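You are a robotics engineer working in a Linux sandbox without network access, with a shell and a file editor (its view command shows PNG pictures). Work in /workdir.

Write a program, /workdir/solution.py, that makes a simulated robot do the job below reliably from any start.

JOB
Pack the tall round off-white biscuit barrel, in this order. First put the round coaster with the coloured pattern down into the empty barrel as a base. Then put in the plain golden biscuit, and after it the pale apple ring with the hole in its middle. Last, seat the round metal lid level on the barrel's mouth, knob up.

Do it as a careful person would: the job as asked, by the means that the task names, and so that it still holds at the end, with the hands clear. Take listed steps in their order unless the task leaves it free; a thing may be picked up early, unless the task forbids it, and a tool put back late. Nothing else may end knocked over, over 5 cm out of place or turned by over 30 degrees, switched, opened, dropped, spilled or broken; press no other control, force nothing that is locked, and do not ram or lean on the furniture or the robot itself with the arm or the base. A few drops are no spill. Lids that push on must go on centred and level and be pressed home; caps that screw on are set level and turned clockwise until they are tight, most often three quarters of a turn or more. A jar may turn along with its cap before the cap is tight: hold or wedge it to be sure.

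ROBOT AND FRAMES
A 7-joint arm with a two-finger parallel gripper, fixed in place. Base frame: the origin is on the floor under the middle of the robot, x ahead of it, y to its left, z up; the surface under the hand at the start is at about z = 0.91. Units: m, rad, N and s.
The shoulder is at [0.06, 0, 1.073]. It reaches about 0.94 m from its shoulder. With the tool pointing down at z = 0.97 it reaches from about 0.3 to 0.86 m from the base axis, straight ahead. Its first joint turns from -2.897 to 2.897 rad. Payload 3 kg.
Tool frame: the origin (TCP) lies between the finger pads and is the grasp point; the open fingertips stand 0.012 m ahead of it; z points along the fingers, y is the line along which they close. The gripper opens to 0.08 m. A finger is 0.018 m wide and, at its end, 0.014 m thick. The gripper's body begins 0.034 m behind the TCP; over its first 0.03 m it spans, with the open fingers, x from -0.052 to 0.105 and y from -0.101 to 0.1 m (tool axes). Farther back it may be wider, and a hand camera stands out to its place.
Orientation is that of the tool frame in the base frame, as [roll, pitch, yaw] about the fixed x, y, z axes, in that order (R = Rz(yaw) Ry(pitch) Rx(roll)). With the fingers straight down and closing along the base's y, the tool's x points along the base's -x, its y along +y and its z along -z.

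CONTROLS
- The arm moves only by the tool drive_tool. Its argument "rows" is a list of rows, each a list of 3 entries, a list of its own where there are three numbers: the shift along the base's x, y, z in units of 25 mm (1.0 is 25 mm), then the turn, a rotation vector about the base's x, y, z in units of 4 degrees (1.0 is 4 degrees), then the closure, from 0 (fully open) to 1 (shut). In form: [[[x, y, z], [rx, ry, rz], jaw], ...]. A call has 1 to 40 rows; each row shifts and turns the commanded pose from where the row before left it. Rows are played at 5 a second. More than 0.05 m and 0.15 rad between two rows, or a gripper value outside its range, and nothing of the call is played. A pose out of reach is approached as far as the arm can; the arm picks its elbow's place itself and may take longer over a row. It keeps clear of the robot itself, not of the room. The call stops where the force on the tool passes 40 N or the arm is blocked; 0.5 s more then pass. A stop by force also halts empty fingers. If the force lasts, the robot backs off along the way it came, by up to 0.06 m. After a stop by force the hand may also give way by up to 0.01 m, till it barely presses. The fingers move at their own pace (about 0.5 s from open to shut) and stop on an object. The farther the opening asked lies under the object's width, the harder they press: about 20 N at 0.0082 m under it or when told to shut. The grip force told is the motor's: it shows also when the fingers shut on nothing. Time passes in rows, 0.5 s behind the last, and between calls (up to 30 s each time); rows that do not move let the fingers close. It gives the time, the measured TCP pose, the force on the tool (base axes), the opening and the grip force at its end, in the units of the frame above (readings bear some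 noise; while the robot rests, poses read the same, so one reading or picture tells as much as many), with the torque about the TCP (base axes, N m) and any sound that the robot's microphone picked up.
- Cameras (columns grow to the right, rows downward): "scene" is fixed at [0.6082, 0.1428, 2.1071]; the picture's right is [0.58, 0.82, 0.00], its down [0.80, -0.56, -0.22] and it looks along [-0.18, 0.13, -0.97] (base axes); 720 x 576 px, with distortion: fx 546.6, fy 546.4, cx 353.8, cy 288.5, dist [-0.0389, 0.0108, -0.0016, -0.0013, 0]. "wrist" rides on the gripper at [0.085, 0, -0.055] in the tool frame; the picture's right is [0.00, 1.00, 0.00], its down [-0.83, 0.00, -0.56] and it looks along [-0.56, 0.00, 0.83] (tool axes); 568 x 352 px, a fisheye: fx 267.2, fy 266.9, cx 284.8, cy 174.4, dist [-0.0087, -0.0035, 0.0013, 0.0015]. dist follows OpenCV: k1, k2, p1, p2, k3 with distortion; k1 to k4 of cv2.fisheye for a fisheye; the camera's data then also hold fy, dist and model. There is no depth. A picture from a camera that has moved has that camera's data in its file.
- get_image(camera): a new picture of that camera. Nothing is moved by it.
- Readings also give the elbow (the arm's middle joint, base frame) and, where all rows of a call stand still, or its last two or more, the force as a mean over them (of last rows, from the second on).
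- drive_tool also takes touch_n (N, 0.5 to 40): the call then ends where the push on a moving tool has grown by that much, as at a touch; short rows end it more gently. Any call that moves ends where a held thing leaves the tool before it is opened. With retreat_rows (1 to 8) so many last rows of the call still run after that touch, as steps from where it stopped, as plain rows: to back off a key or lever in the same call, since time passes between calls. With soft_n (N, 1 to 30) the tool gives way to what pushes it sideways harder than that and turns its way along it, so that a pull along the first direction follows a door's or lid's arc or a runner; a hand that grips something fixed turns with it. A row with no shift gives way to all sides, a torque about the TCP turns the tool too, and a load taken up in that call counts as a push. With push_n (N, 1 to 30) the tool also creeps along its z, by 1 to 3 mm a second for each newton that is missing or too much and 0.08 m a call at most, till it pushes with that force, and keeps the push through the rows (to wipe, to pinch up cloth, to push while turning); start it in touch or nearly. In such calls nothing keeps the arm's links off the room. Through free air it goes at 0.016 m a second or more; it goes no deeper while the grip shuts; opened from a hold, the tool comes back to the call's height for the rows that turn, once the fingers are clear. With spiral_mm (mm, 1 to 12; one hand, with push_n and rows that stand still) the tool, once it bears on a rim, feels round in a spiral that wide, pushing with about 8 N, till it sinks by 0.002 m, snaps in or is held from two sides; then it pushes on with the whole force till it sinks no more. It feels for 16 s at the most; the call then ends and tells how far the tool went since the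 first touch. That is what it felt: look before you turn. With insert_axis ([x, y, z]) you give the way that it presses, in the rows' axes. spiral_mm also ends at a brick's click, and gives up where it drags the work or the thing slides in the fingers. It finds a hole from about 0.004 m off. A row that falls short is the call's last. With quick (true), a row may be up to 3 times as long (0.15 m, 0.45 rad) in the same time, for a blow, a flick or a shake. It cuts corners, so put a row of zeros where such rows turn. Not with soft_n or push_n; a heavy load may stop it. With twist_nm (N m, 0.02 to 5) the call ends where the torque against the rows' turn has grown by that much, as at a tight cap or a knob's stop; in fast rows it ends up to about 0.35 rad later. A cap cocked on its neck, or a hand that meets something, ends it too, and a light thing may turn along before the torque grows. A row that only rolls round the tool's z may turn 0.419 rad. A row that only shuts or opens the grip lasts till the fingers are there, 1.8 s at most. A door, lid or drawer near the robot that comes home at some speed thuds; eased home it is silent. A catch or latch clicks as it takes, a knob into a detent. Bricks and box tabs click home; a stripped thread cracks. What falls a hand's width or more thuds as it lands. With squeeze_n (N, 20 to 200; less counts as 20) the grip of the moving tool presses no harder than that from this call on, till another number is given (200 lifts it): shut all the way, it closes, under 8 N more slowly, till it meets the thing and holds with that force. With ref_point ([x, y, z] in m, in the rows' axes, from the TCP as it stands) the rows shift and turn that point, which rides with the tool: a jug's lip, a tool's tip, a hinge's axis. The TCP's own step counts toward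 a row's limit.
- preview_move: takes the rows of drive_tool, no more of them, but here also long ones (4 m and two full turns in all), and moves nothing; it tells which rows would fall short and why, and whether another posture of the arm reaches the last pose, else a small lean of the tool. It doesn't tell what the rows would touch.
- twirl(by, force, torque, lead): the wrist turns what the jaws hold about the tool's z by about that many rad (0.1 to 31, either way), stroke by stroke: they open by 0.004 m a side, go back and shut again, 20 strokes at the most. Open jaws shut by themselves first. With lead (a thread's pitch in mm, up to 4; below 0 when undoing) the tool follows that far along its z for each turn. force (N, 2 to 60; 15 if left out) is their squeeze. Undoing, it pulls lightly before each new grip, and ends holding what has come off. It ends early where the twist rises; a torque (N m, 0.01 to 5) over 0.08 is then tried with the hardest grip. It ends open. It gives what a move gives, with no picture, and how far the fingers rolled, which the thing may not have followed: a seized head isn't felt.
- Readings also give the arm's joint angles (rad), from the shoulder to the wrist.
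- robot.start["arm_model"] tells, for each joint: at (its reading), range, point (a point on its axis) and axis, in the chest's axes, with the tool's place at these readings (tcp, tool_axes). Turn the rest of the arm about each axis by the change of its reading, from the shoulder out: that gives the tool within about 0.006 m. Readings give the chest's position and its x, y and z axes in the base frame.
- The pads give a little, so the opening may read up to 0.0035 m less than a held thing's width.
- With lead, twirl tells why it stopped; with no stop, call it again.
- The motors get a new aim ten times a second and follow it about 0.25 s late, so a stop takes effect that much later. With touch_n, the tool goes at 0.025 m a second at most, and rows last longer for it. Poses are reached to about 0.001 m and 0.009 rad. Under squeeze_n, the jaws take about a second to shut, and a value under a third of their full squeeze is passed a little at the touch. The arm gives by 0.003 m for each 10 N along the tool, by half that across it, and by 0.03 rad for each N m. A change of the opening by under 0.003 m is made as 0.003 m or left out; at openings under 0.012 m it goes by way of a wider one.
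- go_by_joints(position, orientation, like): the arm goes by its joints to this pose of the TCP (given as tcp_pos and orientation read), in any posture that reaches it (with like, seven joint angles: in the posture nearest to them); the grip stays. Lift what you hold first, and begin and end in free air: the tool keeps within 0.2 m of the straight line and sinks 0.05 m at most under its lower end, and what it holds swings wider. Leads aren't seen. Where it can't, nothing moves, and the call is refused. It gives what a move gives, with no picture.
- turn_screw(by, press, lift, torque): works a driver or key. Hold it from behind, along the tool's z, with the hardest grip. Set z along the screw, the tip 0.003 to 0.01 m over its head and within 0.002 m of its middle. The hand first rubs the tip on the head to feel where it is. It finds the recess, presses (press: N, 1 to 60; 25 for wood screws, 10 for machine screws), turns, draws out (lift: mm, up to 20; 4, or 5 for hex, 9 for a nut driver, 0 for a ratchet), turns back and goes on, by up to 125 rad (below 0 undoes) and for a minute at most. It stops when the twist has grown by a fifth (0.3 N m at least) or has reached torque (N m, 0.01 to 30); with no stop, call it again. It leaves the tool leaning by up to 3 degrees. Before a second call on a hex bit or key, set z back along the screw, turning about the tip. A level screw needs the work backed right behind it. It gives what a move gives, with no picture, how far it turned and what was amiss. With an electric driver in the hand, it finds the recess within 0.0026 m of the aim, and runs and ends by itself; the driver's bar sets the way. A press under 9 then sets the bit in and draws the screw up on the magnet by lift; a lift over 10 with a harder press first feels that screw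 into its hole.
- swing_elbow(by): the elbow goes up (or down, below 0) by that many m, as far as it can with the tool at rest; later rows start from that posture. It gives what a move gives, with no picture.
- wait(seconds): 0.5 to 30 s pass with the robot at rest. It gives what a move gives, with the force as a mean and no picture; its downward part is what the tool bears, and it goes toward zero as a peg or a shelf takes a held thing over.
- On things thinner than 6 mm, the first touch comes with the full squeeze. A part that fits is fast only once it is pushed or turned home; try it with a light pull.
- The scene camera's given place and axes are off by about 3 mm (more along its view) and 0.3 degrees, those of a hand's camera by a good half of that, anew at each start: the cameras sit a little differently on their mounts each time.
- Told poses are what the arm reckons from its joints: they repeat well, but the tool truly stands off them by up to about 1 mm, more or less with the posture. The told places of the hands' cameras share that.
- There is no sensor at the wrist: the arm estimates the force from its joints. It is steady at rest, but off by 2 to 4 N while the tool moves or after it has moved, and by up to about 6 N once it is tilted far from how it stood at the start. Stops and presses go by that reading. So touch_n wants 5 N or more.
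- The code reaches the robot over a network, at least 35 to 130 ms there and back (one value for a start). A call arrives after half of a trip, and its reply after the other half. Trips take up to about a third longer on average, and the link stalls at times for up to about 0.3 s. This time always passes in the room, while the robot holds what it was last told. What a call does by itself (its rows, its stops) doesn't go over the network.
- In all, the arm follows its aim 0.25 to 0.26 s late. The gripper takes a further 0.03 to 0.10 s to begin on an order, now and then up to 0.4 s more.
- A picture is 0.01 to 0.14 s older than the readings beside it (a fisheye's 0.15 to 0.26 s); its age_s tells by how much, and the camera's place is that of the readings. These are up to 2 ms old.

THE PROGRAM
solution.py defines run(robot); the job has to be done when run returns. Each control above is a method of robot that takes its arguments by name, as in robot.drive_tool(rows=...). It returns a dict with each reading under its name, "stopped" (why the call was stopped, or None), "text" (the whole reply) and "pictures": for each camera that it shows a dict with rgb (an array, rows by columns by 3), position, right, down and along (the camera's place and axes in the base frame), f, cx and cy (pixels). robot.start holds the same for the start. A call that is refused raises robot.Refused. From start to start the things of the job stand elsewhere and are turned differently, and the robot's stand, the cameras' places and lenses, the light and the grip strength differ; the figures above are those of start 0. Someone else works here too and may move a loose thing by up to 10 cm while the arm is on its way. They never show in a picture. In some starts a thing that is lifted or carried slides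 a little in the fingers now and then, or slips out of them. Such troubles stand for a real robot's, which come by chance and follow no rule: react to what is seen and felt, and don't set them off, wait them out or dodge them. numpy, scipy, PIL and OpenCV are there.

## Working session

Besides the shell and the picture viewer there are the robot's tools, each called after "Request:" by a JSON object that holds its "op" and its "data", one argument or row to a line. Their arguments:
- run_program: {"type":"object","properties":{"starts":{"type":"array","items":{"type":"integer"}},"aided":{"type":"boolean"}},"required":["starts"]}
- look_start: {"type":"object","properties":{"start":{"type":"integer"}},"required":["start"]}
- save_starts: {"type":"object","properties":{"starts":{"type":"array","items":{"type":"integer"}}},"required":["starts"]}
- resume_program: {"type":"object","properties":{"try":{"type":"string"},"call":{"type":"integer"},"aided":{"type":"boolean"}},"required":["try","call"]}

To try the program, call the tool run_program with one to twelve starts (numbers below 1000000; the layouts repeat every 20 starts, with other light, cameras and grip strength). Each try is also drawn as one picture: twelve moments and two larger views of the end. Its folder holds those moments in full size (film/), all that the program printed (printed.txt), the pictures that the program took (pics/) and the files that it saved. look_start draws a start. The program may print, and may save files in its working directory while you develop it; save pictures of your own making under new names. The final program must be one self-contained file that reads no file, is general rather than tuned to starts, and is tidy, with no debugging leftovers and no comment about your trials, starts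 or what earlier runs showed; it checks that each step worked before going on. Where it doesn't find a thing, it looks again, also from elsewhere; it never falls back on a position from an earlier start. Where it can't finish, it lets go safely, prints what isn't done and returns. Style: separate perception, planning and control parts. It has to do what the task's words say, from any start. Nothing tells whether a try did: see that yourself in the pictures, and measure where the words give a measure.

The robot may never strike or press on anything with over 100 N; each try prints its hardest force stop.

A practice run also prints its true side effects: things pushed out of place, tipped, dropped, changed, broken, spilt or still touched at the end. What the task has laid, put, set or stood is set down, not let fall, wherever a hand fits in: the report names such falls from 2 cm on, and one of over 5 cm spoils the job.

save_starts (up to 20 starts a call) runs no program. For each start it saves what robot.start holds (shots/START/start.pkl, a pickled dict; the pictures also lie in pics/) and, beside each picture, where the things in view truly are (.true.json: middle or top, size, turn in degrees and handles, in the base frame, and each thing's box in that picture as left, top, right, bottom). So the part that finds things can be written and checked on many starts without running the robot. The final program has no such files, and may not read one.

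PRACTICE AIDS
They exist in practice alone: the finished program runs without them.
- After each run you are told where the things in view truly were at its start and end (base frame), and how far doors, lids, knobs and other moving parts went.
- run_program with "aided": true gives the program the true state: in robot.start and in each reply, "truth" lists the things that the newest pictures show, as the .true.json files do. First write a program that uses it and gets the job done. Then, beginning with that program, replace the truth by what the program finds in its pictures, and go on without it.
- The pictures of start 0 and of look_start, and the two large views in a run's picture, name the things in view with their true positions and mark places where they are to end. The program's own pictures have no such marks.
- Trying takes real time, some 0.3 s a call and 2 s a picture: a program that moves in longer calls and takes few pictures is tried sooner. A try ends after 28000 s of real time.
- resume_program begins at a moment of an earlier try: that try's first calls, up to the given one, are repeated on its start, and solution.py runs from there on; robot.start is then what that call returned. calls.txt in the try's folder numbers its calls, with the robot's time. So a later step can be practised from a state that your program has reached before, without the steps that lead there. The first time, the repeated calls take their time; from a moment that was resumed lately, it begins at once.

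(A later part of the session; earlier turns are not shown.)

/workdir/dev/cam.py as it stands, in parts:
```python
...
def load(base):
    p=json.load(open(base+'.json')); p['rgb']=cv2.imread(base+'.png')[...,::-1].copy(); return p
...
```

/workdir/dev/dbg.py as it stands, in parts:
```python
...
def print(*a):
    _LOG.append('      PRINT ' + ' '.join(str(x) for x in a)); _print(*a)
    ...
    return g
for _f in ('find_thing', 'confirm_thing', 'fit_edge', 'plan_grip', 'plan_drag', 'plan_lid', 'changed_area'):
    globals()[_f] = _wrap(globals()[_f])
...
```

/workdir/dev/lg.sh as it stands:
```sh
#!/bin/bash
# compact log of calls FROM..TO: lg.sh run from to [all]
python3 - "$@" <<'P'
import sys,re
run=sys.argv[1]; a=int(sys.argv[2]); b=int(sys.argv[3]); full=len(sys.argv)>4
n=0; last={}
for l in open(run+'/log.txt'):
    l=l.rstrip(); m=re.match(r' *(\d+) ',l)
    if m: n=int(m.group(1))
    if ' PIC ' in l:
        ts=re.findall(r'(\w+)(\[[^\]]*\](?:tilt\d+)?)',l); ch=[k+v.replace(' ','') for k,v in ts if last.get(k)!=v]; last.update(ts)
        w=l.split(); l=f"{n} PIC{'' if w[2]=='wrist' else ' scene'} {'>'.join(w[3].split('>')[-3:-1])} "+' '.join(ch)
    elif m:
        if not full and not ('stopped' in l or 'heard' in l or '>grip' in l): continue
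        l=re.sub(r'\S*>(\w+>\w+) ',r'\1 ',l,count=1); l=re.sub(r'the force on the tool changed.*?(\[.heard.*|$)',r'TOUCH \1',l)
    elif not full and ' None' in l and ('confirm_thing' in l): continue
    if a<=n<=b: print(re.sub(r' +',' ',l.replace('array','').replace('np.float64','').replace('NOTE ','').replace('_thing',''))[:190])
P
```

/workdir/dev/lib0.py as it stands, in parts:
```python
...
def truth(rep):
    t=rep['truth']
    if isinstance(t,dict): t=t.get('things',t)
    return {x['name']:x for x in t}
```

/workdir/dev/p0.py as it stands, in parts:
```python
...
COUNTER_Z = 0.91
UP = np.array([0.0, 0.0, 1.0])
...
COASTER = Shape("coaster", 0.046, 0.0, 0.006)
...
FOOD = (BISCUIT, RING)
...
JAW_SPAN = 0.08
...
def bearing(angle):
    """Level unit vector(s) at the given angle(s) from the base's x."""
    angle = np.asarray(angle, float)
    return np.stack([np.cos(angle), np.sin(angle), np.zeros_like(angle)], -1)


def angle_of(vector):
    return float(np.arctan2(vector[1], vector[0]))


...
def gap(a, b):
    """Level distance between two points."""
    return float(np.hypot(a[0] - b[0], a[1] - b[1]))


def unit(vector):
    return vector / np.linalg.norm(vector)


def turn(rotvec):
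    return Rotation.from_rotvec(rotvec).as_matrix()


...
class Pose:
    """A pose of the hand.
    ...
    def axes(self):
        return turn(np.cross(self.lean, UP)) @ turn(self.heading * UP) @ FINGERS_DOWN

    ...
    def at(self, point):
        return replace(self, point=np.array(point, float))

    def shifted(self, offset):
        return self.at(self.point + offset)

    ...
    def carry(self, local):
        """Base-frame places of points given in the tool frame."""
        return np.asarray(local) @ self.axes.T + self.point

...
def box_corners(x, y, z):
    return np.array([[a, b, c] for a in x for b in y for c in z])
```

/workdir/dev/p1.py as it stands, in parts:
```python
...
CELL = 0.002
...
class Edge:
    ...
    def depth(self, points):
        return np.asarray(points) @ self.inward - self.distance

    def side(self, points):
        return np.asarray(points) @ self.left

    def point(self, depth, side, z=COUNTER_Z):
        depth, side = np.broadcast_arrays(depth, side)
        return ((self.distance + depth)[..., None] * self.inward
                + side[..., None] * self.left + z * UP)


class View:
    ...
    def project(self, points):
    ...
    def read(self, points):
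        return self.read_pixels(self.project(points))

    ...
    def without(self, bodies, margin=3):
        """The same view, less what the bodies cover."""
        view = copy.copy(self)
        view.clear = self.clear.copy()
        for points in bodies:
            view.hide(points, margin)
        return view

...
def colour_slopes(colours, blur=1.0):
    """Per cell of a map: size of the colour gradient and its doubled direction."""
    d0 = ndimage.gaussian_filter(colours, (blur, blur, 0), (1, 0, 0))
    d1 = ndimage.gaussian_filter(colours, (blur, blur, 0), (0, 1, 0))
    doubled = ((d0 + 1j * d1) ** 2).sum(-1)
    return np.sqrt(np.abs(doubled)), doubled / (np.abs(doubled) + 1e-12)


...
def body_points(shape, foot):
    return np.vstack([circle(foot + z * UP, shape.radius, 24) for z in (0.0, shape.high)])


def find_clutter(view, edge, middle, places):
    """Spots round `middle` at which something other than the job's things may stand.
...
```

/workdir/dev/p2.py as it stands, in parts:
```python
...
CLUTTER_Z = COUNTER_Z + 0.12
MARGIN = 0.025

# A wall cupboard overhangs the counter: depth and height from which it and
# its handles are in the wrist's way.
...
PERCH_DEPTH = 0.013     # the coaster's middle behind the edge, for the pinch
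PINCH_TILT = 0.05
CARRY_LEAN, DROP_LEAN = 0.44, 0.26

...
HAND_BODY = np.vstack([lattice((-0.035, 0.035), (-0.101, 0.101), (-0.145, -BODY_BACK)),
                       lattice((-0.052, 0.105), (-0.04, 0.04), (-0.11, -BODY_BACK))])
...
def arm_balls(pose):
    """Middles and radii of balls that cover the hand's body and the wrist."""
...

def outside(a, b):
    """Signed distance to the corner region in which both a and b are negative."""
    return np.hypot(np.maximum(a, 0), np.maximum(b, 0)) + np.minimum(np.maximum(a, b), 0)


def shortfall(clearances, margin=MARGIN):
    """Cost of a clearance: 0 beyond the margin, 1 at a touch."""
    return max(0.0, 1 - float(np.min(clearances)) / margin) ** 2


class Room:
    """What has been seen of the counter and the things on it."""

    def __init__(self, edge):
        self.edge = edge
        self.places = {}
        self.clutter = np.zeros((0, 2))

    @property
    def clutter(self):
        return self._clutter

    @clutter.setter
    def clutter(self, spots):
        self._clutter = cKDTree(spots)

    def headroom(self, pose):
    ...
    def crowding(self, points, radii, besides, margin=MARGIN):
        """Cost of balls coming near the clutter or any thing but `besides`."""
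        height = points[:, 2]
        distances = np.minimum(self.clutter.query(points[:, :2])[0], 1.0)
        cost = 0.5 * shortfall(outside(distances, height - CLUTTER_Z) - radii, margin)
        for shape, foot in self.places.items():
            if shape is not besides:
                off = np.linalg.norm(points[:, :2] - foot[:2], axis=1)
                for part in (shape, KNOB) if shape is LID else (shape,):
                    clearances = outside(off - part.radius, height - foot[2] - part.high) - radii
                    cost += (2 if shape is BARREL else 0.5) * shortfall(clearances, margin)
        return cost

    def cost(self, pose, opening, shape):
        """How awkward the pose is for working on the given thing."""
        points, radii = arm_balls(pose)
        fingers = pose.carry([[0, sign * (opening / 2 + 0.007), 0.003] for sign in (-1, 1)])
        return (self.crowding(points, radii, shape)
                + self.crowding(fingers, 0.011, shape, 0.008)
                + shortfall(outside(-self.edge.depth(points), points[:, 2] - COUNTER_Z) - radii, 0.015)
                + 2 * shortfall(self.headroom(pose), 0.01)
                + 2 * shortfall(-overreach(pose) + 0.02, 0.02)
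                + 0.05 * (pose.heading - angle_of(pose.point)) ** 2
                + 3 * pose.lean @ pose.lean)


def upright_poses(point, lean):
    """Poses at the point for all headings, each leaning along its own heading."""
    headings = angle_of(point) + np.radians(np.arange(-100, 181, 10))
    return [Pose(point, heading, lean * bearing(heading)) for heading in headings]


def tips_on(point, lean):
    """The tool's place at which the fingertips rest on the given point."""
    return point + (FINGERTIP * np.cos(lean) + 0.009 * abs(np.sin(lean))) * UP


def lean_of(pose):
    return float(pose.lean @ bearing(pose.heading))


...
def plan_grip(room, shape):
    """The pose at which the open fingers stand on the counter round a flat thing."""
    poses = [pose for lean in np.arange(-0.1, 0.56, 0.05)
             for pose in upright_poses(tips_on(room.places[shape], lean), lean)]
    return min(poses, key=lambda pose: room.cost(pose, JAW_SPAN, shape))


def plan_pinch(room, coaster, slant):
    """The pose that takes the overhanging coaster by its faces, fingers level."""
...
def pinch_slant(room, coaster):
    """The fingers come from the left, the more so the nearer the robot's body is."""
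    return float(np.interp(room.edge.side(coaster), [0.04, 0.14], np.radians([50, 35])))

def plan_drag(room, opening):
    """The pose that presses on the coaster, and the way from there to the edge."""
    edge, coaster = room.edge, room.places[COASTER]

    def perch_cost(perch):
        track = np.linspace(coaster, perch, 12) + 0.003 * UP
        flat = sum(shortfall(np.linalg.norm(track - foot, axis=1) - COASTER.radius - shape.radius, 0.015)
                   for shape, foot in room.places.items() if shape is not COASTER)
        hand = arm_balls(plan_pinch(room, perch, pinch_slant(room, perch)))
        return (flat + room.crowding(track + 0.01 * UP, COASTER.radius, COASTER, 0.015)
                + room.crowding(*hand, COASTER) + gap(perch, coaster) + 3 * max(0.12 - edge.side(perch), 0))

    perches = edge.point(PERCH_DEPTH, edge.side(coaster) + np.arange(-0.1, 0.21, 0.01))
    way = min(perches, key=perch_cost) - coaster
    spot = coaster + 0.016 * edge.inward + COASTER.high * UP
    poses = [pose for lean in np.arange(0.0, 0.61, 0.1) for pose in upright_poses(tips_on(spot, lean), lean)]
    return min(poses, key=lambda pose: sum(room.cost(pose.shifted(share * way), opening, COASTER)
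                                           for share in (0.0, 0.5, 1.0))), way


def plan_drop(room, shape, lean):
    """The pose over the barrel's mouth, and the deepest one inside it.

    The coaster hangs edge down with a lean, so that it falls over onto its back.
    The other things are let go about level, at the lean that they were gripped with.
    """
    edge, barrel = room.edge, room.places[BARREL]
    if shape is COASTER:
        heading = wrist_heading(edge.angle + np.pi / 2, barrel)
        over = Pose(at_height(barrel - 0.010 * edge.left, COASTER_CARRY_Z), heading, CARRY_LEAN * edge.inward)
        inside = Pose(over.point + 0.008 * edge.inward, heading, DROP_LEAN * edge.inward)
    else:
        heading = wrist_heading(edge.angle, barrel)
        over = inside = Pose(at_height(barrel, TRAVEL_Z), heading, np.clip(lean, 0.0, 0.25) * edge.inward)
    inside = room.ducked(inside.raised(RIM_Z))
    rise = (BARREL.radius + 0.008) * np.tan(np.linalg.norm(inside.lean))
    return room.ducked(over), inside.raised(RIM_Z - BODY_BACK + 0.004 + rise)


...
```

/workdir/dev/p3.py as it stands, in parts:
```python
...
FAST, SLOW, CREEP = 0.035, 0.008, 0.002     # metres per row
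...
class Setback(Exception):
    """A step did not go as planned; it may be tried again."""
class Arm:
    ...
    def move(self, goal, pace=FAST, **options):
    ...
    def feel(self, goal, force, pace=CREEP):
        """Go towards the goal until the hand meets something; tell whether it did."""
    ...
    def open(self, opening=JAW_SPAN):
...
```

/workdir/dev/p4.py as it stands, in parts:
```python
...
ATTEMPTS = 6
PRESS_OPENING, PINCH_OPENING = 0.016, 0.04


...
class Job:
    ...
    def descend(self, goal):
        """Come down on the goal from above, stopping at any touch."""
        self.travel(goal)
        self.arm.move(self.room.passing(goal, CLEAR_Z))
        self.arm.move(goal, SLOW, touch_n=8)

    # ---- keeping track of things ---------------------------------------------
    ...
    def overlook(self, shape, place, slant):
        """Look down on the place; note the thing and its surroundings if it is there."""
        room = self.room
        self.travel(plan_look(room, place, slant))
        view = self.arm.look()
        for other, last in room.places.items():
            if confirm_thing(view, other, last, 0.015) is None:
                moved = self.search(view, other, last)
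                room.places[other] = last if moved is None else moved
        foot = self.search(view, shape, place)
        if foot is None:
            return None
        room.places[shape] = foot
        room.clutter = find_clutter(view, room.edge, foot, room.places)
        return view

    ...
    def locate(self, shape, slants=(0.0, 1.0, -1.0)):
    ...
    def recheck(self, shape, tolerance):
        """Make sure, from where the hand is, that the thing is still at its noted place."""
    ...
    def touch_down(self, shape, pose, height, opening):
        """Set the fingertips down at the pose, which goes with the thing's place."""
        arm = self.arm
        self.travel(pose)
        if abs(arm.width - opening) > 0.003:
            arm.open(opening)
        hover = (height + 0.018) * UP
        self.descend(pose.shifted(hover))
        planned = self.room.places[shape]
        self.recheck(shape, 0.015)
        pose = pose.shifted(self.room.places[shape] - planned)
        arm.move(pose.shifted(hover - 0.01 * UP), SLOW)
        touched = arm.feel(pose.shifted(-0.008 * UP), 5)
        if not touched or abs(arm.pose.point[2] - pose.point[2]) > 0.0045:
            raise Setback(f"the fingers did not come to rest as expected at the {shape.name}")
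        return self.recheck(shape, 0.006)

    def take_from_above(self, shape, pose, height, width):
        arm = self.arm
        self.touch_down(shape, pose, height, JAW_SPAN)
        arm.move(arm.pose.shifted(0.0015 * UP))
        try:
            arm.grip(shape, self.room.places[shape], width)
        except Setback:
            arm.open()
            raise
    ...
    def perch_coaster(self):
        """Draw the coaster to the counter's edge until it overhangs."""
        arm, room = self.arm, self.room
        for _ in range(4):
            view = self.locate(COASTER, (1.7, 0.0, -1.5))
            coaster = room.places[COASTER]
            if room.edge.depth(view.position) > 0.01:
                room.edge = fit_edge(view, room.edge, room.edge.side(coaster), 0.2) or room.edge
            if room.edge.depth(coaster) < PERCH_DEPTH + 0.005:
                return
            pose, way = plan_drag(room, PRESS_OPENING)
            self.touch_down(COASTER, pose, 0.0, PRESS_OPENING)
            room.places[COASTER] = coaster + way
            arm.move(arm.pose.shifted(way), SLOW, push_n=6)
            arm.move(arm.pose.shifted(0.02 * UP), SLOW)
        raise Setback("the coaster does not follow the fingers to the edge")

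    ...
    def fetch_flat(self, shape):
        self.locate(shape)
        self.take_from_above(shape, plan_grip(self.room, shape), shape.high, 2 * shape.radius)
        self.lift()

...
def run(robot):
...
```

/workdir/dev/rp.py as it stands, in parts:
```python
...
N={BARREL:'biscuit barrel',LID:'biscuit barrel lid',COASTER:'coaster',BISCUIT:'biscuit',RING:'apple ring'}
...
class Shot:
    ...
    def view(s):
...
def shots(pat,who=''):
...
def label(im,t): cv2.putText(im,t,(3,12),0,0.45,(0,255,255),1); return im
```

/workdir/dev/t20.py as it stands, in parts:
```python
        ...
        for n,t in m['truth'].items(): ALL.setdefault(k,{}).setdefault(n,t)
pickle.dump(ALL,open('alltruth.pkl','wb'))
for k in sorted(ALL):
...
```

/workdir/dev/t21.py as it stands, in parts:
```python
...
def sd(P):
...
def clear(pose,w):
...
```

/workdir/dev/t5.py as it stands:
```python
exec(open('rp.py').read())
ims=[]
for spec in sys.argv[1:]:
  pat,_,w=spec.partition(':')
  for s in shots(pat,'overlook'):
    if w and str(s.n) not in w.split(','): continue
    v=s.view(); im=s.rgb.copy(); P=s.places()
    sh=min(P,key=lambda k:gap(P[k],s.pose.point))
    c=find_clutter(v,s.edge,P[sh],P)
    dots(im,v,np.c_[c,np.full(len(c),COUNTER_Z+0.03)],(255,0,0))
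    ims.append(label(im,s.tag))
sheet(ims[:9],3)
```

```bash
cd /workdir/dev; cat > t22.py <<'E'
exec(open('t21.py').read().split("ts=np.arange")[0])
ts=np.arange(-.19,-.04,.02)
def best2(c,w,leans,sides):
    r=[]
    for h in H:
        for l in leans:
            for s in sides:
              for a in np.radians([-135,-90,-180]):
                p=Pose(np.zeros(3),h,l*bearing(h))
                p=p.at(tips_on(np.r_[c,.008]+.02*bearing(a),l)-s*(w/2+.007)*p.axes[:,1]); r.append((clear(p,w),np.degrees(h),l,s))
    return max(r)
for name,w,leans,sides in (('one finger upright',.08,(0,),(-1,1)),('one finger leaning',.08,(-.5,-.25,0,.25,.45),(-1,1))):
    print(name,ts)
    for n in np.arange(.06,.25,.02):
        print(' n%.2f '%n+' '.join('%4d'%(1000*best2([n,t],w,leans,sides)[0]) if sd(np.array([n,t,0]))>.03 else '   .' for t in ts))
    print(best2([.156,-.102],w,leans,sides))
E
python3 t22.py
```

```text
one finger upright [-0.19 -0.17 -0.15 -0.13 -0.11 -0.09 -0.07 -0.05]
 n0.06  100   81   63   47   28   15    .    .
 n0.08   92   74   56   38   20    .    .    .
 n0.10   91   72   52   32   13    .    .    .
 n0.12   84   67   47   28    9    .    .    .
 n0.14   75   62   44   29    9    .    .    .
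 n0.16   69   54   41   23   11    .    .    .
 n0.18   55   44   33   18    4    .    .    .
 n0.20   39   28   16    5    .    .    .    .
 n0.22   23   11    .    .    .    .    .    .
 n0.24    6    .    .    .    .    .    .    .
(np.float64(0.005694711287701534), np.float64(119.99999999999999), 0, -1)
one finger leaning [-0.19 -0.17 -0.15 -0.13 -0.11 -0.09 -0.07 -0.05]
 n0.06  118   99   81   65   47   33    .    .
 n0.08  111   92   74   56   38    .    .    .
 n0.10  106   90   70   50   31    .    .    .
 n0.12   99   83   66   46   27    .    .    .
 n0.14   87   75   58   42   27    .    .    .
 n0.16   80   63   47   32   21    .    .    .
 n0.18   74   56   43   29   10    .    .    .
 n0.20   57   46   34   24    .    .    .    .
 n0.22   41   29    .    .    .    .    .    .
 n0.24   25    .    .    .    .    .    .    .
(np.float64(0.014997838190697624), np.float64(119.99999999999999), 0.45, -1)
```

```bash
cd /workdir; for s in 2 6 3; do echo == $s; bash dev/lg.sh runs/020_start$s 112 160 | grep -A60 'plan_lid' | grep -v -e 'find ' -e 'confirm lid' | sed 's/biscuit\[[^]]*\]//; s/ring\[[^]]*\]//; s/coaster\[[^]]*\]//' | cut -c1-150 | tail -32; done; bash dev/lg.sh runs/020_start5 78 112 | grep -e grip -e PRINT -e ring
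```

```text
== 2
== 6
== 3
 confirm apple ring [0.5265 0.2821 0.91 ]
 confirm apple ring [0.5267 0.2819 0.91 ]
 83 [138] grip>_set_jaws {'squeeze_n': 20} p=[0.5261, 0.2823, 0.9238] F=[-2.1, -0.6, -1.7] w=0.0751 g=0.0
 84 [139] grip>_set_jaws {'squeeze_n': 20} p=[0.5261, 0.2823, 0.9238] F=[-2.3, -0.6, -1.7] w=0.072 g=0.0
 85 [140] grip>_set_jaws {'squeeze_n': 20} p=[0.5261, 0.2823, 0.9238] F=[-2.2, -0.6, -1.7] w=0.0691 g=1.0
 86 [141] grip>_set_jaws {'squeeze_n': 20} p=[0.5261, 0.2823, 0.924] F=[-2.4, -0.7, -1.3] w=0.0626 g=27.7 stopped in row 3: the held thing left the tool; the commanded pose is now the measur
 PRINT Setback: the apple ring slipped out of the fingers.
92 PIC locate>hints ring[0.532,0.286,0.914]
 find apple ring [0.5311 0.2831 0.91 ]
 find apple ring [0.533 0.2855 0.91 ]
 plan_grip Pose(point=([0.533 , 0.2855, 0.922 ]), heading=(0.4917611134489928), lean=([0., 0., 0.]))
 confirm apple ring [0.531 0.2851 0.91 ]
 confirm apple ring [0.5308 0.2852 0.91 ]
104 [167] grip>_set_jaws {'squeeze_n': 20} p=[0.5305, 0.2852, 0.924] F=[-1.4, -0.5, 2.1] w=0.0751 g=0.0
105 [168] grip>_set_jaws {'squeeze_n': 20} p=[0.5305, 0.2853, 0.924] F=[-1.4, -0.5, 2.1] w=0.072 g=0.0
106 [170] grip>_set_jaws {'squeeze_n': 20} p=[0.5305, 0.2853, 0.924] F=[-1.3, -0.5, 2.1] w=0.0689 g=0.0
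107 [171] grip>_set_jaws {'squeeze_n': 20} p=[0.5305, 0.2853, 0.924] F=[-1.4, -0.5, 2.1] w=0.0662 g=1.2
108 [173] grip>_set_jaws {'squeeze_n': 20} p=[0.5305, 0.2853, 0.9241] F=[-1.3, -0.4, 2.2] w=0.0641 g=7.0
112 PIC drop_in>centre_over_barrel ring[0.502,0.49,1.123]
```

```bash
cd /workdir; for s in 2 6 3; do echo == $s; bash dev/lg.sh runs/020_start$s 100 170 | grep -A70 'plan_lid' | grep -v -e 'find ' -e 'confirm lid' -e plan_lid | sed 's/biscuit\[[^]]*\]//; s/ring\[[^]]*\]//; s/coaster\[[^]]*\]//; s/stopped in row.*//' | cut -c1-150 | tail -36; done;  bash dev/lg.sh runs/020_start5 86 92 all
```

```text
== 2
104 PIC close_barrel>centre_over_barrel 
 confirm barrel [0.4553 0.3717 0.91 ]
107 PIC locate>overlook 
 confirm barrel [0.4541 0.3709 0.91 ]
113 PIC touch_down>recheck 
115 [188] touch_down>feel {'touch_n': 5} p=[0.7108, 0.1301, 0.9485] F=[-0.6, -0.8, 0.8] w=0.0798 g=0.2 
116 PIC touch_down>recheck 
118 [191] grip>_set_jaws {'squeeze_n': 200} p=[0.7109, 0.13, 0.9493] F=[-0.4, -0.5, -0.1] w=0.025 g=34.0
119 PIC close_barrel>recheck lid[0.711,0.129,0.934]
123 PIC seat_lid>gauge_lid lid[0.455,0.371,1.143]
 gauge [ 0.4549 0.3728 1.145 -0.0062 -0.0016 1. ]
125 [200] seat_lid>feel {'touch_n': 6} p=[0.4551, 0.3706, 1.1251] F=[-1.4, -0.7, -0.1] w=0.025 g=34.3 
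126 [202] seat_lid>feel {'touch_n': 12} p=[0.4554, 0.3709, 1.1244] F=[0.5, -0.3, -1.4] w=0.025 g=33.7 
127 PIC seat_lid>gauge_lid    lid[0.455,0.37,1.109]tilt2
 gauge [ 0.4547 0.3704 1.1108 -0.0491 -0.0396 0.9982]
129 PIC seat_lid>gauge_lid lid[0.456,0.371,1.125]tilt3
 gauge [ 0.456 0.3723 1.1266 -0.0373 -0.0323 0.9989]
131 [206] seat_lid>feel {'touch_n': 6} p=[0.4552, 0.371, 1.1258] F=[0.4, 0.6, -0.7] w=0.025 g=33.8 
132 [208] seat_lid>feel {'touch_n': 12} p=[0.4554, 0.3711, 1.125] F=[-0.1, 0.5, -0.9] w=0.025 g=34.0 
133 PIC seat_lid>gauge_lid  barrel[0.454,0.369,1.0]   lid[0.454,0.37,1.11]tilt3
 gauge [0.4545 0.3711 1.1117 0.0356 0.0348 0.9988]
135 PIC seat_lid>gauge_lid   lid[0.453,0.368,1.124]tilt3
 gauge [0.4535 0.3696 1.1262 0.0351 0.0339 0.9988]
137 [212] seat_lid>feel {'touch_n': 6} p=[0.455, 0.3708, 1.126] F=[0.0, -2.5, 0.3] w=0.025 g=34.1 
138 [214] seat_lid>feel {'touch_n': 12} p=[0.4549, 0.3711, 1.1257] F=[0.1, -1.6, 0.3] w=0.025 g=34.0 
139 PIC seat_lid>gauge_lid  barrel[0.454,0.37,1.0]   lid[0.455,0.371,1.11]tilt3
 gauge [ 0.4542 0.3711 1.112 -0.0446 -0.0613 0.9973]
141 PIC seat_lid>gauge_lid lid[0.456,0.371,1.124]tilt2
 gauge [ 0.4557 0.3728 1.1261 -0.0327 -0.0295 0.9992]
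143 [218] seat_lid>feel {'touch_n': 6} p=[0.4556, 0.3709, 1.1252] F=[0.6, 0.1, -1.1] w=0.025 g=34.1 
145 PIC seat_lid>gauge_lid  barrel[0.454,0.369,1.0]   lid[0.454,0.369,1.106]
 gauge [ 0.454 0.3703 1.1079 -0.0015 0.0024 1.0001]
148 PIC close_barrel>gauge_lid 
 gauge [ 0.4536 0.3694 1.1073 -0.01 -0.0091 1.0001]
 PRINT The barrel is packed and closed.
== 6
105 PIC close_barrel>centre_over_barrel 
 confirm barrel [0.5463 0.4484 0.91 ]
107 PIC close_barrel>centre_over_barrel 
 confirm barrel [0.5468 0.4477 0.91 ]
110 PIC locate>overlook 
 confirm barrel [0.5474 0.4455 0.91 ]
116 PIC touch_down>recheck 
118 [195] touch_down>feel {'touch_n': 5} p=[0.8234, 0.1135, 0.9477] F=[1.0, 0.8, 1.4] w=0.08 g=0.3 
119 PIC touch_down>recheck 
121 [198] grip>_set_jaws {'squeeze_n': 200} p=[0.8236, 0.1135, 0.949] F=[0.0, 1.5, 1.6] w=0.025 g=32.3
122 PIC close_barrel>recheck lid[0.821,0.113,0.934]
126 PIC seat_lid>gauge_lid lid[0.545,0.446,1.143]
 gauge [ 0.5475 0.4475 1.1452 -0.0007 -0.003 1. ]
128 [208] seat_lid>feel {'touch_n': 6} p=[0.5459, 0.448, 1.1255] F=[0.4, -0.3, 0.8] w=0.025 g=32.3 
129 [210] seat_lid>feel {'touch_n': 12} p=[0.5458, 0.448, 1.1252] F=[-0.6, 0.6, 1.0] w=0.025 g=31.6 
130 PIC seat_lid>gauge_lid barrel[0.545,0.447,1.0]  lid[0.545,0.446,1.11]tilt3
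 gauge [ 0.5469 0.4479 1.1123 -0.0519 -0.0196 0.9986]
132 PIC seat_lid>gauge_lid    lid[0.546,0.447,1.124]tilt2
 gauge [ 0.5488 0.4486 1.1258 -0.0284 -0.0222 0.9995]
134 [215] seat_lid>feel {'touch_n': 6} p=[0.5451, 0.4477, 1.1279] F=[-0.1, 0.9, -2.3] w=0.025 g=32.1 
135 [216] seat_lid>feel {'touch_n': 12} p=[0.5457, 0.4473, 1.1265] F=[-0.7, 0.3, 0.8] w=0.025 g=32.1 
136 PIC seat_lid>gauge_lid    lid[0.543,0.445,1.112]tilt4
 gauge [0.5457 0.4465 1.1138 0.0605 0.0431 0.9971]
138 PIC seat_lid>gauge_lid lid[0.542,0.445,1.123]tilt5
 gauge [0.5443 0.4467 1.1254 0.0678 0.0475 0.9965]
140 [222] seat_lid>feel {'touch_n': 6} p=[0.5459, 0.4483, 1.1212] F=[0.8, 1.5, 0.3] w=0.025 g=32.2 
141 [224] seat_lid>feel {'touch_n': 12} p=[0.546, 0.4482, 1.1212] F=[0.7, 1.2, 1.1] w=0.025 g=31.9 
142 PIC seat_lid>gauge_lid lid[0.544,0.447,1.106]
 gauge [ 0.5467 0.4478 1.1084 -0.0018 0.0042 0.9999]
145 PIC close_barrel>gauge_lid 
 gauge [ 0.5473 0.4485 1.1077 -0.0012 0.0112 0.9998]
 PRINT The barrel is packed and closed.
== 3
111 PIC touch_down>recheck 
113 [192] touch_down>feel {'touch_n': 5} p=[0.7005, 0.1573, 0.9473] F=[-0.6, -1.1, 0.1] w=0.0796 g=0.1 
114 PIC touch_down>recheck 
116 [195] grip>_set_jaws {'squeeze_n': 200} p=[0.7003, 0.1572, 0.9489] F=[-0.4, -1.4, -0.1] w=0.0248 g=40.9
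117 PIC close_barrel>recheck 
121 PIC seat_lid>gauge_lid lid[0.468,0.484,1.142]tilt1
 gauge [0.4674 0.484 1.1445 0.0109 0.001 0.9999]
123 [205] seat_lid>feel {'touch_n': 6} p=[0.4676, 0.4812, 1.1256] F=[-2.5, -1.2, -0.1] w=0.0248 g=41.0 
124 [206] seat_lid>feel {'touch_n': 12} p=[0.4676, 0.4812, 1.1252] F=[-2.8, -1.5, -0.4] w=0.0248 g=41.4 
125 PIC seat_lid>gauge_lid barrel[0.469,0.483,1.0]   lid[0.469,0.483,1.111]tilt3
 gauge [ 0.4684 0.4829 1.1128 -0.039 -0.0361 0.9987]
127 PIC seat_lid>gauge_lid lid[0.469,0.483,1.123]tilt3
 gauge [ 0.4685 0.4832 1.1258 -0.0319 -0.0284 0.9992]
129 [212] seat_lid>feel {'touch_n': 6} p=[0.4662, 0.4806, 1.1207] F=[-0.4, -0.5, -0.3] w=0.0248 g=41.1 
130 [213] seat_lid>feel {'touch_n': 12} p=[0.4663, 0.4804, 1.1207] F=[0.1, -0.1, 0.0] w=0.0248 g=40.8 
131 PIC seat_lid>gauge_lid  barrel[0.467,0.482,1.0]   lid[0.467,0.482,1.106]
 gauge [0.4667 0.4818 1.1084 0.0014 0.0056 1.0001]
134 PIC close_barrel>gauge_lid 
 gauge [0.467 0.4817 1.1075 0.0068 0.0079 1. ]
 PRINT The barrel is packed and closed.
 86 [141] grip>_set_jaws {'squeeze_n': 20} p=[0.5261, 0.2823, 0.924] F=[-2.4, -0.7, -1.3] w=0.0626 g=27.7 stopped in row 3: the held thing left the tool; the commanded pose is now the measur
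 87 [143] lift>move p=[0.5256, 0.2819, 0.9545] F=[0.9, -0.5, -3.0] w=0.0661 g=0.1
 88 [144] open>_set_jaws p=[0.5256, 0.2819, 0.9545] F=[0.8, -0.5, -3.1] w=0.0799 g=0.1
 PRINT Setback: the apple ring slipped out of the fingers.
 89 [146] travel>move p=[0.5263, 0.2818, 1.1052] F=[-0.1, -0.1, -2.6] w=0.0799 g=0.0
 90 [148] travel>move p=[0.5256, 0.2823, 1.2693] F=[-1.3, -1.4, -2.8] w=0.0799 g=0.1
 91 [150] travel>move p=[0.3341, 0.3304, 1.2697] F=[1.2, -1.2, -0.1] w=0.0799 g=0.0
92 PIC locate>hints ring[0.532,0.286,0.914]
 find apple ring [0.5311 0.2831 0.91 ]
```

```bash
cd /workdir/dev; mkdir -p bak3; cp p?.py dbg.py bak3/; python3 - <<'E'
import re
s=open('p2.py').read()

s=s.replace('''def outside(a, b):''','''def finger_balls(pose, opening):
    """Middles and radius of balls that cover the fingertips and the knuckles."""
    joints = ((opening / 2 + 0.007, 0.003), (opening / 2 + 0.018, -0.024))
    return pose.carry([[0, sign * y, z] for sign in (-1, 1) for y, z in joints]), 0.011


def apart(a, b):
    """About how far the ends of the hand's body are from each other in two poses."""
    return gap(a.point, b.point) + 0.1 * np.linalg.norm(np.cross(a.axes[:, 1], b.axes[:, 1]))


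def outside(a, b):''')

s=s.replace('''        self.places = {}
        self.clutter = np.zeros((0, 2))

    @property
    def clutter(self):
        return self._clutter

    @clutter.setter
    def clutter(self, spots):
        self._clutter = cKDTree(spots)
''','''        self.places = {}
        self.clutter = cKDTree(np.zeros((0, 2)))
        self.blocked = []
''')
s=s.replace('''    """What has been seen of the counter and the things on it."""''','''    """The counter, the things' feet, other bodies' outlines, and poses that proved blocked."""''')
s=s.replace("cost = 0.5 * shortfall(outside(distances","cost = 2 * shortfall(outside(distances")
s=s.replace('''    def cost(self, pose, opening, shape):
        """How awkward the pose is for working on the given thing."""
        points, radii = arm_balls(pose)
        fingers = pose.carry([[0, sign * (opening / 2 + 0.007), 0.003] for sign in (-1, 1)])
        return (self.crowding(points, radii, shape)
                + self.crowding(fingers, 0.011, shape, 0.008)
''','''    def tightness(self, pose, opening, shape):
        """Cost of the hand's coming near anything but the thing that it works on."""
        return (self.crowding(*arm_balls(pose), shape)
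                + self.crowding(*finger_balls(pose, opening), shape, 0.01)
                + sum(2 * shortfall(apart(pose, other), 0.08) for other in self.blocked))

    def cost(self, pose, opening, shape):
        """How awkward the pose is for working on the given thing."""
        points, radii = arm_balls(pose)
        return (self.tightness(pose, opening, shape)
''')
a=s.index('def plan_drag('); b=s.index('def plan_drop(')
s=s[:a]+'''def plan_press(room, shape, spot, way, opening, offsets):
    """The pose in which the fingers press on the spot and can slide the thing along the way.

    `offsets` are the places along the jaws' line that may bear on the spot.
    """
    poses = [pose.shifted(-offset * pose.axes[:, 1]) for lean in np.arange(0.0, 0.61, 0.1)
             for pose in upright_poses(tips_on(spot + shape.high * UP, lean), lean) for offset in offsets]
    return min(poses, key=lambda pose: sum(room.cost(pose.shifted(share * way), opening, shape)
                                           for share in (0.0, 0.5, 1.0)))


def plan_perch(room):
    """The pose that presses on the coaster, and the way from there to the edge."""
    edge, coaster = room.edge, room.places[COASTER]

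    def cost(perch):
        track = np.linspace(coaster, perch, 12) + 0.003 * UP
        flat = sum(shortfall(np.linalg.norm(track - foot, axis=1) - COASTER.radius - shape.radius, 0.015)
                   for shape, foot in room.places.items() if shape is not COASTER)
        hand = arm_balls(plan_pinch(room, perch, pinch_slant(room, perch)))
        return (flat + room.crowding(track + 0.01 * UP, COASTER.radius, COASTER, 0.015)
                + room.crowding(*hand, COASTER) + gap(perch, coaster) + 3 * max(0.12 - edge.side(perch), 0))

    way = min(edge.point(PERCH_DEPTH, edge.side(coaster) + np.arange(-0.1, 0.21, 0.01)), key=cost) - coaster
    return plan_press(room, COASTER, coaster + 0.016 * edge.inward, way, PRESS_OPENING, [0.0]), way


def plan_rake(room, shape):
    """The pose in which one finger reaches a thing in a corner, and the way into the open."""
    foot = room.places[shape]

    def cost(way):
        return (sum(room.crowding(foot[None] + share * way, shape.radius, shape, 0.1) for share in (0.3, 1.0))
                + 4 * shortfall(room.edge.depth(foot + way) - shape.radius, 0.02))

    way = min(0.06 * bearing(np.arange(0.0, 2 * np.pi, 0.2)), key=cost)
    spot, finger = foot + (shape.radius - 0.013) * unit(way), JAW_SPAN / 2 + 0.007
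    return plan_press(room, shape, spot, way, JAW_SPAN, [-finger, finger]), way


'''+s[b:]
s=s.replace("CARRY_LEAN, DROP_LEAN = 0.44, 0.26","PRESS_OPENING, PINCH_OPENING = 0.016, 0.04\nCARRY_LEAN, DROP_LEAN = 0.44, 0.26")
s=s.replace("MARGIN = 0.025\n","MARGIN = 0.025\nTOO_TIGHT = 0.45\n")
open('p2.py','w').write(s)

s=open('p4.py').read()
s=s.replace("PRESS_OPENING, PINCH_OPENING = 0.016, 0.04\n","")
s=s.replace("room.clutter = find_clutter(view, room.edge, foot, room.places)","room.clutter = cKDTree(find_clutter(view, room.edge, foot, room.places))")
s=s.replace('''        self.arm.move(goal, SLOW, touch_n=8)
''','''        if self.arm.feel(goal, 8, SLOW):
            self.room.blocked.append(goal)
            raise Setback("the hand met something on its way down")
''')
s=s.replace("self.recheck(shape, 0.015)","self.recheck(shape, 0.01)")
s=s.replace("touched = arm.feel(pose.shifted(-0.008 * UP), 5)","touched = arm.feel(pose.shifted(-0.008 * UP), 5, CREEP / 2)")
s=s.replace("        return self.recheck(shape, 0.006)\n",'''        self.recheck(shape, 0.006)

    def slide(self, shape, pose, way, opening):
        """Press on a flat thing and draw it along the way."""
        arm, places = self.arm, self.room.places
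        self.touch_down(shape, pose, 0.0, opening)
        places[shape] = places[shape] + way
        arm.move(arm.pose.shifted(way), SLOW, push_n=6)
        arm.move(arm.pose.shifted(0.02 * UP), SLOW)
''')
s=s.replace('''            pose, way = plan_drag(room, PRESS_OPENING)
            self.touch_down(COASTER, pose, 0.0, PRESS_OPENING)
            room.places[COASTER] = coaster + way
            arm.move(arm.pose.shifted(way), SLOW, push_n=6)
            arm.move(arm.pose.shifted(0.02 * UP), SLOW)
''','''            self.slide(COASTER, *plan_perch(room), PRESS_OPENING)
''')
s=s.replace('''        """Draw the coaster to the counter's edge until it overhangs."""
        arm, room = self.arm, self.room
''','''        """Draw the coaster to the counter's edge until it overhangs."""
        room = self.room
''')
s=s.replace('''        self.locate(shape)
        self.take_from_above(shape, plan_grip(self.room, shape), shape.high, 2 * shape.radius)
''','''        """Take the thing by its rim; rake it out first from where the hand does not fit."""
        room = self.room
        for may_rake in (True, True, False):
            self.locate(shape)
            pose = plan_grip(room, shape)
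            if not may_rake or room.tightness(pose, JAW_SPAN, shape) < TOO_TIGHT:
                break
            self.slide(shape, *plan_rake(room, shape), JAW_SPAN)
        self.take_from_above(shape, pose, shape.high, 2 * shape.radius)
''')
open('p4.py','w').write(s)
s=open('dbg.py').read()
s=s.replace("'plan_drag',","'plan_perch', 'plan_rake',")
open('dbg.py','w').write(s)
E
cat > t23.py <<'E'
exec(open('rp.py').read())
# grip tightness on recorded overlooks, with the true clearance
def true_clear(pose,w,T,shape):
    P=np.vstack([pose.carry(HAND_BODY),pose.carry(np.vstack([box_corners((-.009,.009),(s*w/2,s*(w/2+.014)),(-.008,.012)) for s in(-1,1)]))]); best=(9,'')
    for n,t in T.items():
        if 'foot_top_z' not in t or n==N[shape] or not .9<t['foot_top_z'][0]<1.0 or t['foot_top_z'][1]<.93: continue
        d=P[:,:2]-t['centre'][:2]; a=np.radians(t['yaw']); sx,sy=np.array(t['size'][:2])/2
        if abs(sx-sy)<.003: h=np.linalg.norm(d,axis=1)-sx
        else: h=outside(abs(d@[np.cos(a),np.sin(a)])-sx+.012,abs(d@[-np.sin(a),np.cos(a)])-sy+.012)-.012
        best=min(best,(outside(h,P[:,2]-t['foot_top_z'][1]).min(),n))
    return '%3.0f %s'%(1000*best[0],best[1][:7])
for pat in sys.argv[1:]:
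  for s in shots(pat,'fetch_flat>locate>overlook'):
    P=s.places(); F=[k for k in FOOD if k in P and gap(P[k],s.pose.point)<.13]
    if not F: continue
    sh=min(F,key=lambda k:gap(P[k],s.pose.point)); v=s.view()
    room=Room(s.edge); room.places=P; room.clutter=cKDTree(find_clutter(v,s.edge,P[sh],P))
    g=plan_grip(room,sh); t=room.tightness(g,JAW_SPAN,sh)
    o='%s %s tight %.2f h%.0f l%.2f true %s'%(s.tag,sh.name[:4],t,np.degrees(g.heading-s.edge.angle),lean_of(g),true_clear(g,.08,s.truth,sh))
    if t>TOO_TIGHT:
        t0=time.time(); p,way=plan_rake(room,sh)
        o+=' | rake way %.0f h%.0f l%.2f tight %.2f true %s (%.1fs)'%(np.degrees(angle_of(way)-s.edge.angle),np.degrees(p.heading-s.edge.angle),lean_of(p),room.tightness(p,.08,sh),true_clear(p,.08,s.truth,sh),time.time()-t0)
    if t>0.02 or int(o.split('true')[1].split()[0])<25: print(o)
E
python3 t23.py '019*' '020*' '015*'
```

```text
019_start13#72 appl tight 0.33 h69 l0.15 true -17 biscuit
019_start15#45 bisc tight 0.09 h60 l0.30 true  13 bowl
019_start15#76 appl tight 0.09 h36 l0.05 true  -4 biscuit
019_start17#45 bisc tight 0.22 h57 l0.30 true  14 bowl
019_start18#43 bisc tight 0.03 h51 l0.15 true  20 bowl
019_start18#53 bisc tight 0.10 h36 l0.30 true  26 bowl
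019_start18#81 appl tight 0.07 h63 l0.25 true  -8 kettle
019_start9#45 bisc tight 0.02 h55 l0.15 true  30 bowl
019_start9#74 appl tight 0.01 h112 l0.10 true  -5 kettle
020_start0#45 bisc tight 0.57 h55 l0.30 true  20 bowl | rake way -141 h65 l0.00 tight 0.00 true  22 bowl (1.6s)
020_start12#57 bisc tight 0.00 h61 l0.05 true  21 bowl
020_start12#86 appl tight 1.97 h110 l0.30 true  -7 kettle | rake way 24 h111 l0.20 tight 2.11 true   6 biscuit (1.6s)
020_start16#45 bisc tight 1.89 h46 l0.00 true -22 bowl | rake way -107 h-5 l0.00 tight 0.13 true  17 bowl (1.6s)
020_start16#54 bisc tight 1.33 h56 l0.35 true   3 bowl | rake way -119 h-5 l0.00 tight 0.18 true  17 bowl (1.6s)
020_start16#62 bisc tight 1.89 h46 l0.00 true -22 bowl | rake way -107 h-5 l0.00 tight 0.20 true  17 bowl (1.7s)
020_start16#70 bisc tight 1.31 h56 l0.35 true   3 bowl | rake way -119 h-5 l0.00 tight 0.18 true  17 bowl (1.6s)
020_start16#78 bisc tight 1.32 h56 l0.35 true   3 bowl | rake way -107 h5 l0.00 tight 0.17 true  19 bowl (1.7s)
020_start16#86 bisc tight 1.89 h46 l0.00 true -21 bowl | rake way -107 h-5 l0.00 tight 0.13 true  18 bowl (1.7s)
020_start19#45 bisc tight 0.56 h52 l0.30 true   9 bowl | rake way -118 h71 l0.00 tight 0.04 true  21 bowl (1.8s)
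020_start2#45 bisc tight 0.07 h66 l0.25 true  17 bowl
020_start3#43 bisc tight 0.09 h68 l0.25 true  24 bowl
020_start3#72 appl tight 0.00 h-57 l-0.05 true  12 biscuit
020_start5#43 bisc tight 0.00 h55 l0.00 true  24 bowl
020_start6#43 bisc tight 0.15 h51 l0.25 true  16 bowl
020_start6#74 appl tight 0.00 h19 l0.05 true  24 biscuit
015_start15#45 bisc tight 0.14 h60 l0.30 true  13 bowl
015_start4#43 bisc tight 1.12 h54 l0.35 true   5 bowl | rake way -108 h2 l0.00 tight 0.06 true  20 bowl (2.1s)
015_start4#69 appl tight 1.52 h72 l0.35 true  -5 kettle | rake way -119 h70 l0.20 tight 0.25 true  16 biscuit (2.2s)
```

```bash
cd /workdir/dev; grep -n "def plan_rake\|def slide\|TOO_TIGHT" p?.py; python3 t5.py '020_start12:86' '015_start4:69' '019_start13:72' '019_start18:81' '019_start9:74' '019_start15:76'; python3 - <<'E'
exec(open('/workdir/dev/rp.py').read())
for pat,n in (('020_start12',86),('015_start4',69),('019_start13',72)):
  for s in shots(pat):
    if s.n==n:
        print(s.tag,[(k,round(float(s.edge.depth(t['centre'])),3),round(float(s.edge.side(t['centre'])),3),t['size'],round(t.get('yaw',0)-np.degrees(s.edge.angle))) for k,t in s.truth.items() if k in ('apple ring','kettle','biscuit barrel','biscuit barrel lid','toaster')])
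E
```

```text
p2.py:11:TOO_TIGHT = 0.45
p2.py:221:def plan_rake(room, shape):
p4.py:146:    def slide(self, shape, pose, way, opening):
p4.py:235:            if not may_rake or room.tightness(pose, JAW_SPAN, shape) < TOO_TIGHT:
020_start12#86 [('biscuit barrel', 0.135, 0.002, [0.148, 0.148, 0.18], -165), ('apple ring', 0.213, -0.136, [0.07, 0.067, 0.008], -160), ('biscuit barrel lid', 0.112, -0.301, [0.154, 0.154, 0.048], -39), ('kettle', 0.415, -0.187, [0.219, 0.156, 0.196], 110), ('toaster', 0.339, -0.419, [0.15, 0.21, 0.175], 0)]
015_start4#69 [('biscuit barrel', 0.178, -0.095, [0.148, 0.148, 0.18], 12), ('apple ring', 0.22, -0.231, [0.07, 0.067, 0.008], 88), ('biscuit barrel lid', 0.071, -0.51, [0.154, 0.154, 0.048], 97), ('kettle', 0.416, -0.287, [0.219, 0.156, 0.196], 110), ('toaster', 0.341, -0.518, [0.15, 0.21, 0.175], 0)]
019_start13#72 [('biscuit barrel', 0.187, 0.048, [0.148, 0.148, 0.18], -135), ('apple ring', 0.205, -0.139, [0.07, 0.067, 0.008], 106), ('biscuit barrel lid', 0.152, -0.294, [0.154, 0.154, 0.048], -170), ('kettle', 0.416, -0.187, [0.219, 0.156, 0.196], 110), ('toaster', 0.341, -0.418, [0.15, 0.21, 0.175], 0)]
```

View /tmp/m.png

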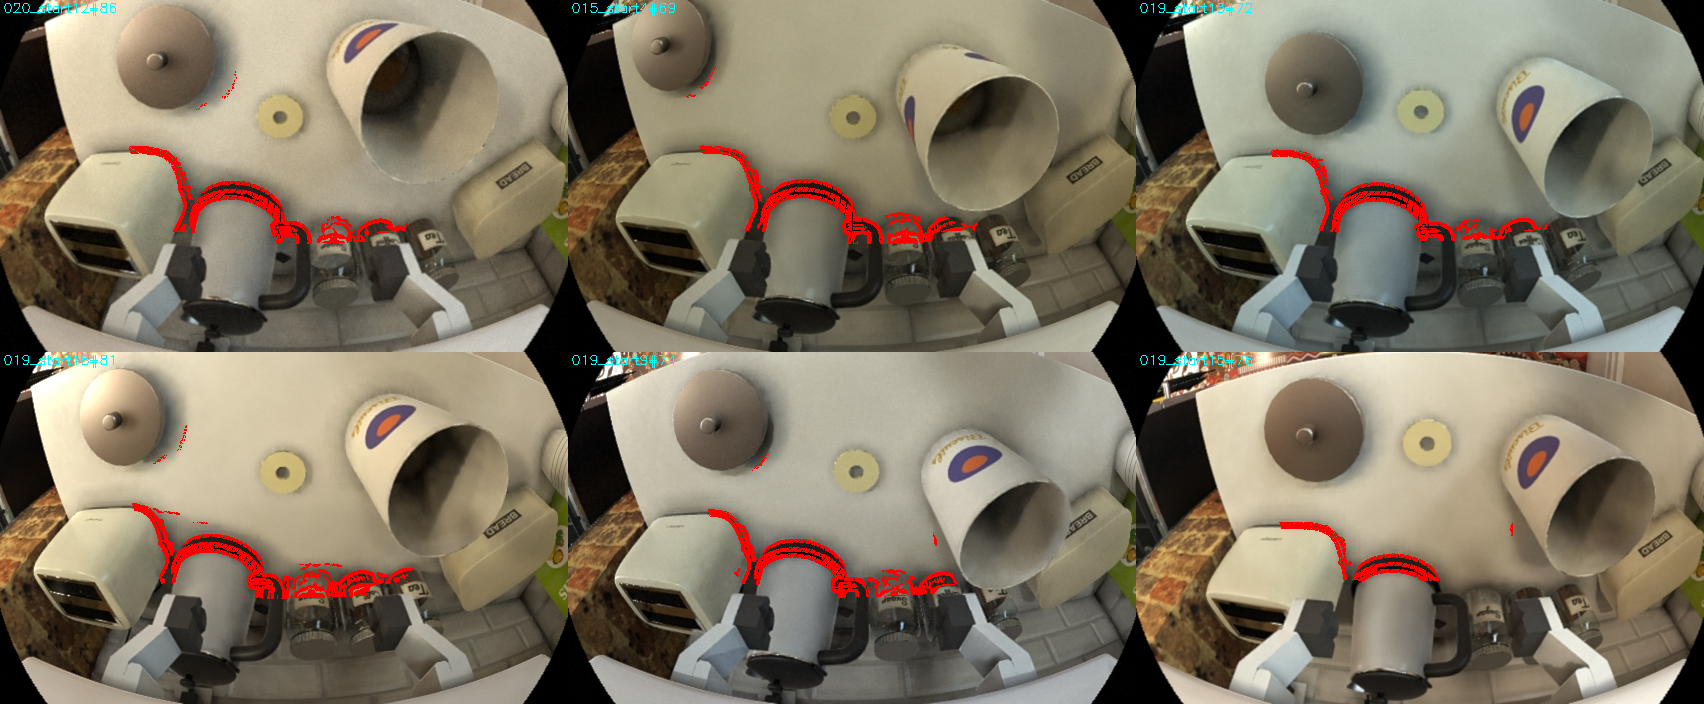

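```bash
cd /workdir/dev; cat > t24.py <<'E'
exec(open('rp.py').read())
ALL=pickle.load(open('alltruth.pkl','rb'))
rows=[]
for s in shots('0[12]*','overlook'):
    if s.run[-12:].find('start')<0: continue
    P=s.places()
    if not P: continue
    k=int(s.run.split('start')[1])%20
    v=s.view(); sh=min(P,key=lambda q:gap(P[q],s.pose.point))
    if gap(P[sh],s.pose.point)>.13: continue
    T={**ALL[k],**s.truth}
    bodies=[]
    for n,t in T.items():
        if n in N.values() or 'foot_top_z' not in t or not .9<t['foot_top_z'][0]<1.15: continue
        c=np.array(t['centre']); sx,sy,sz=np.array(t['size'])/2
        bodies.append(box_corners((-sx,sx),(-sy,sy),(-sz,sz))@turn(np.radians(t['yaw'])*UP).T+c)
    v0=copy.copy(v); v0.clear=np.ones_like(v.clear); real=v0.without(bodies,4).clear==0
    w=v.without([body_points(a,f+0.002*UP) for a,f in P.items()],6)
    sharpness=colour_slopes(w.colours,1.2)[0]-colour_slopes(w.colours,3.0)[0]
    sharp=(sharpness>0.008)&(ndimage.minimum_filter(w.clear,5)>0)
    L,n=ndimage.label(sharp,np.ones((3,3)))
    span=np.arange(-0.16,0.16,CELL)
    spots=s.edge.point(s.edge.depth(P[sh])+span[:,None],s.edge.side(P[sh])+span,COUNTER_Z+0.03)
    ok=(s.edge.depth(spots)>0.03)&(np.hypot(span[:,None],span)<.16)
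    u=np.round(w.project(spots[ok])).astype(int); u=u[(u[:,0]>=0)&(u[:,0]<L.shape[1])&(u[:,1]>=0)&(u[:,1]<L.shape[0])]
    for l in np.unique(L[u[:,1],u[:,0]]):
        m=L==l
        if l and m.sum()>=25: rows.append((s.tag,int(m.sum()),float(sharpness[m].max()),float(real[m].mean())))
pickle.dump(rows,open('/tmp/comp.pkl','wb'))
F=[r for r in rows if r[3]<.3 and r[1]<3000]; R=[r for r in rows if r[3]>=.3]
print(len(F),len(R))
print('false',[(r[0][1:],r[1],round(r[2],3)) for r in sorted(F,key=lambda r:-r[2])][:45])
for lo,hi in ((25,60),(60,120),(120,250),(250,1e9)):
    print(lo,hi,'real',np.histogram([r[2] for r in R if lo<=r[1]<hi],[0,.012,.015,.02,.03,9])[0],'false',np.histogram([r[2] for r in F if lo<=r[1]<hi],[0,.012,.015,.02,.03,9])[0])
E
python3 t24.py
```

```text
50 290
false [('19_start9#74', 60, 0.075), ('20_start11#15', 288, 0.053), ('19_start18#113', 25, 0.05), ('20_start2#107', 214, 0.04), ('20_start5#5', 184, 0.04), ('20_start2#74', 196, 0.04), ('19_start10#74', 44, 0.038), ('19_start8#83', 120, 0.037), ('20_start11#5', 251, 0.037), ('19_start8#116', 156, 0.036), ('20_start11#29', 178, 0.035), ('20_start19#7', 165, 0.033), ('19_start10#107', 140, 0.03), ('12_start1#2', 245, 0.03), ('19_start17#22', 172, 0.03), ('20_start19#22', 143, 0.028), ('12_start1#12', 161, 0.027), ('19_start18#113', 68, 0.027), ('20_start11#85', 74, 0.027), ('19_start9#7', 156, 0.026), ('19_start17#7', 51, 0.026), ('19_start10#74', 61, 0.023), ('20_start3#72', 32, 0.023), ('15_start15#7', 102, 0.022), ('19_start15#7', 109, 0.022), ('14_start15#21', 169, 0.021), ('20_start0#45', 145, 0.021), ('19_start10#74', 32, 0.02), ('20_start12#86', 82, 0.019), ('19_start10#107', 76, 0.019), ('19_start18#81', 78, 0.018), ('19_start9#74', 30, 0.018), ('20_start12#118', 98, 0.017), ('20_start16#7',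 92, 0.017), ('19_start10#107', 26, 0.016), ('20_start12#86', 31, 0.016), ('20_start6#5', 33, 0.016), ('19_start18#113', 36, 0.015), ('19_start18#5', 51, 0.015), ('20_start1#111', 25, 0.015), ('19_start15#45', 28, 0.014), ('19_start18#81', 25, 0.014), ('19_start18#43', 37, 0.014), ('19_start17#7', 25, 0.014), ('20_start3#43', 28, 0.013)]
25 60 real [ 3 18 41 31  7] false [5 7 6 2 2]
60 120 real [ 0  4 10 19  3] false [0 0 5 5 1]
120 250 real [ 0  0  2 23 18] false [0 0 0 8 7]
250 1000000000.0 real [  0   0   0   8 103] false [0 0 0 0 2]
```

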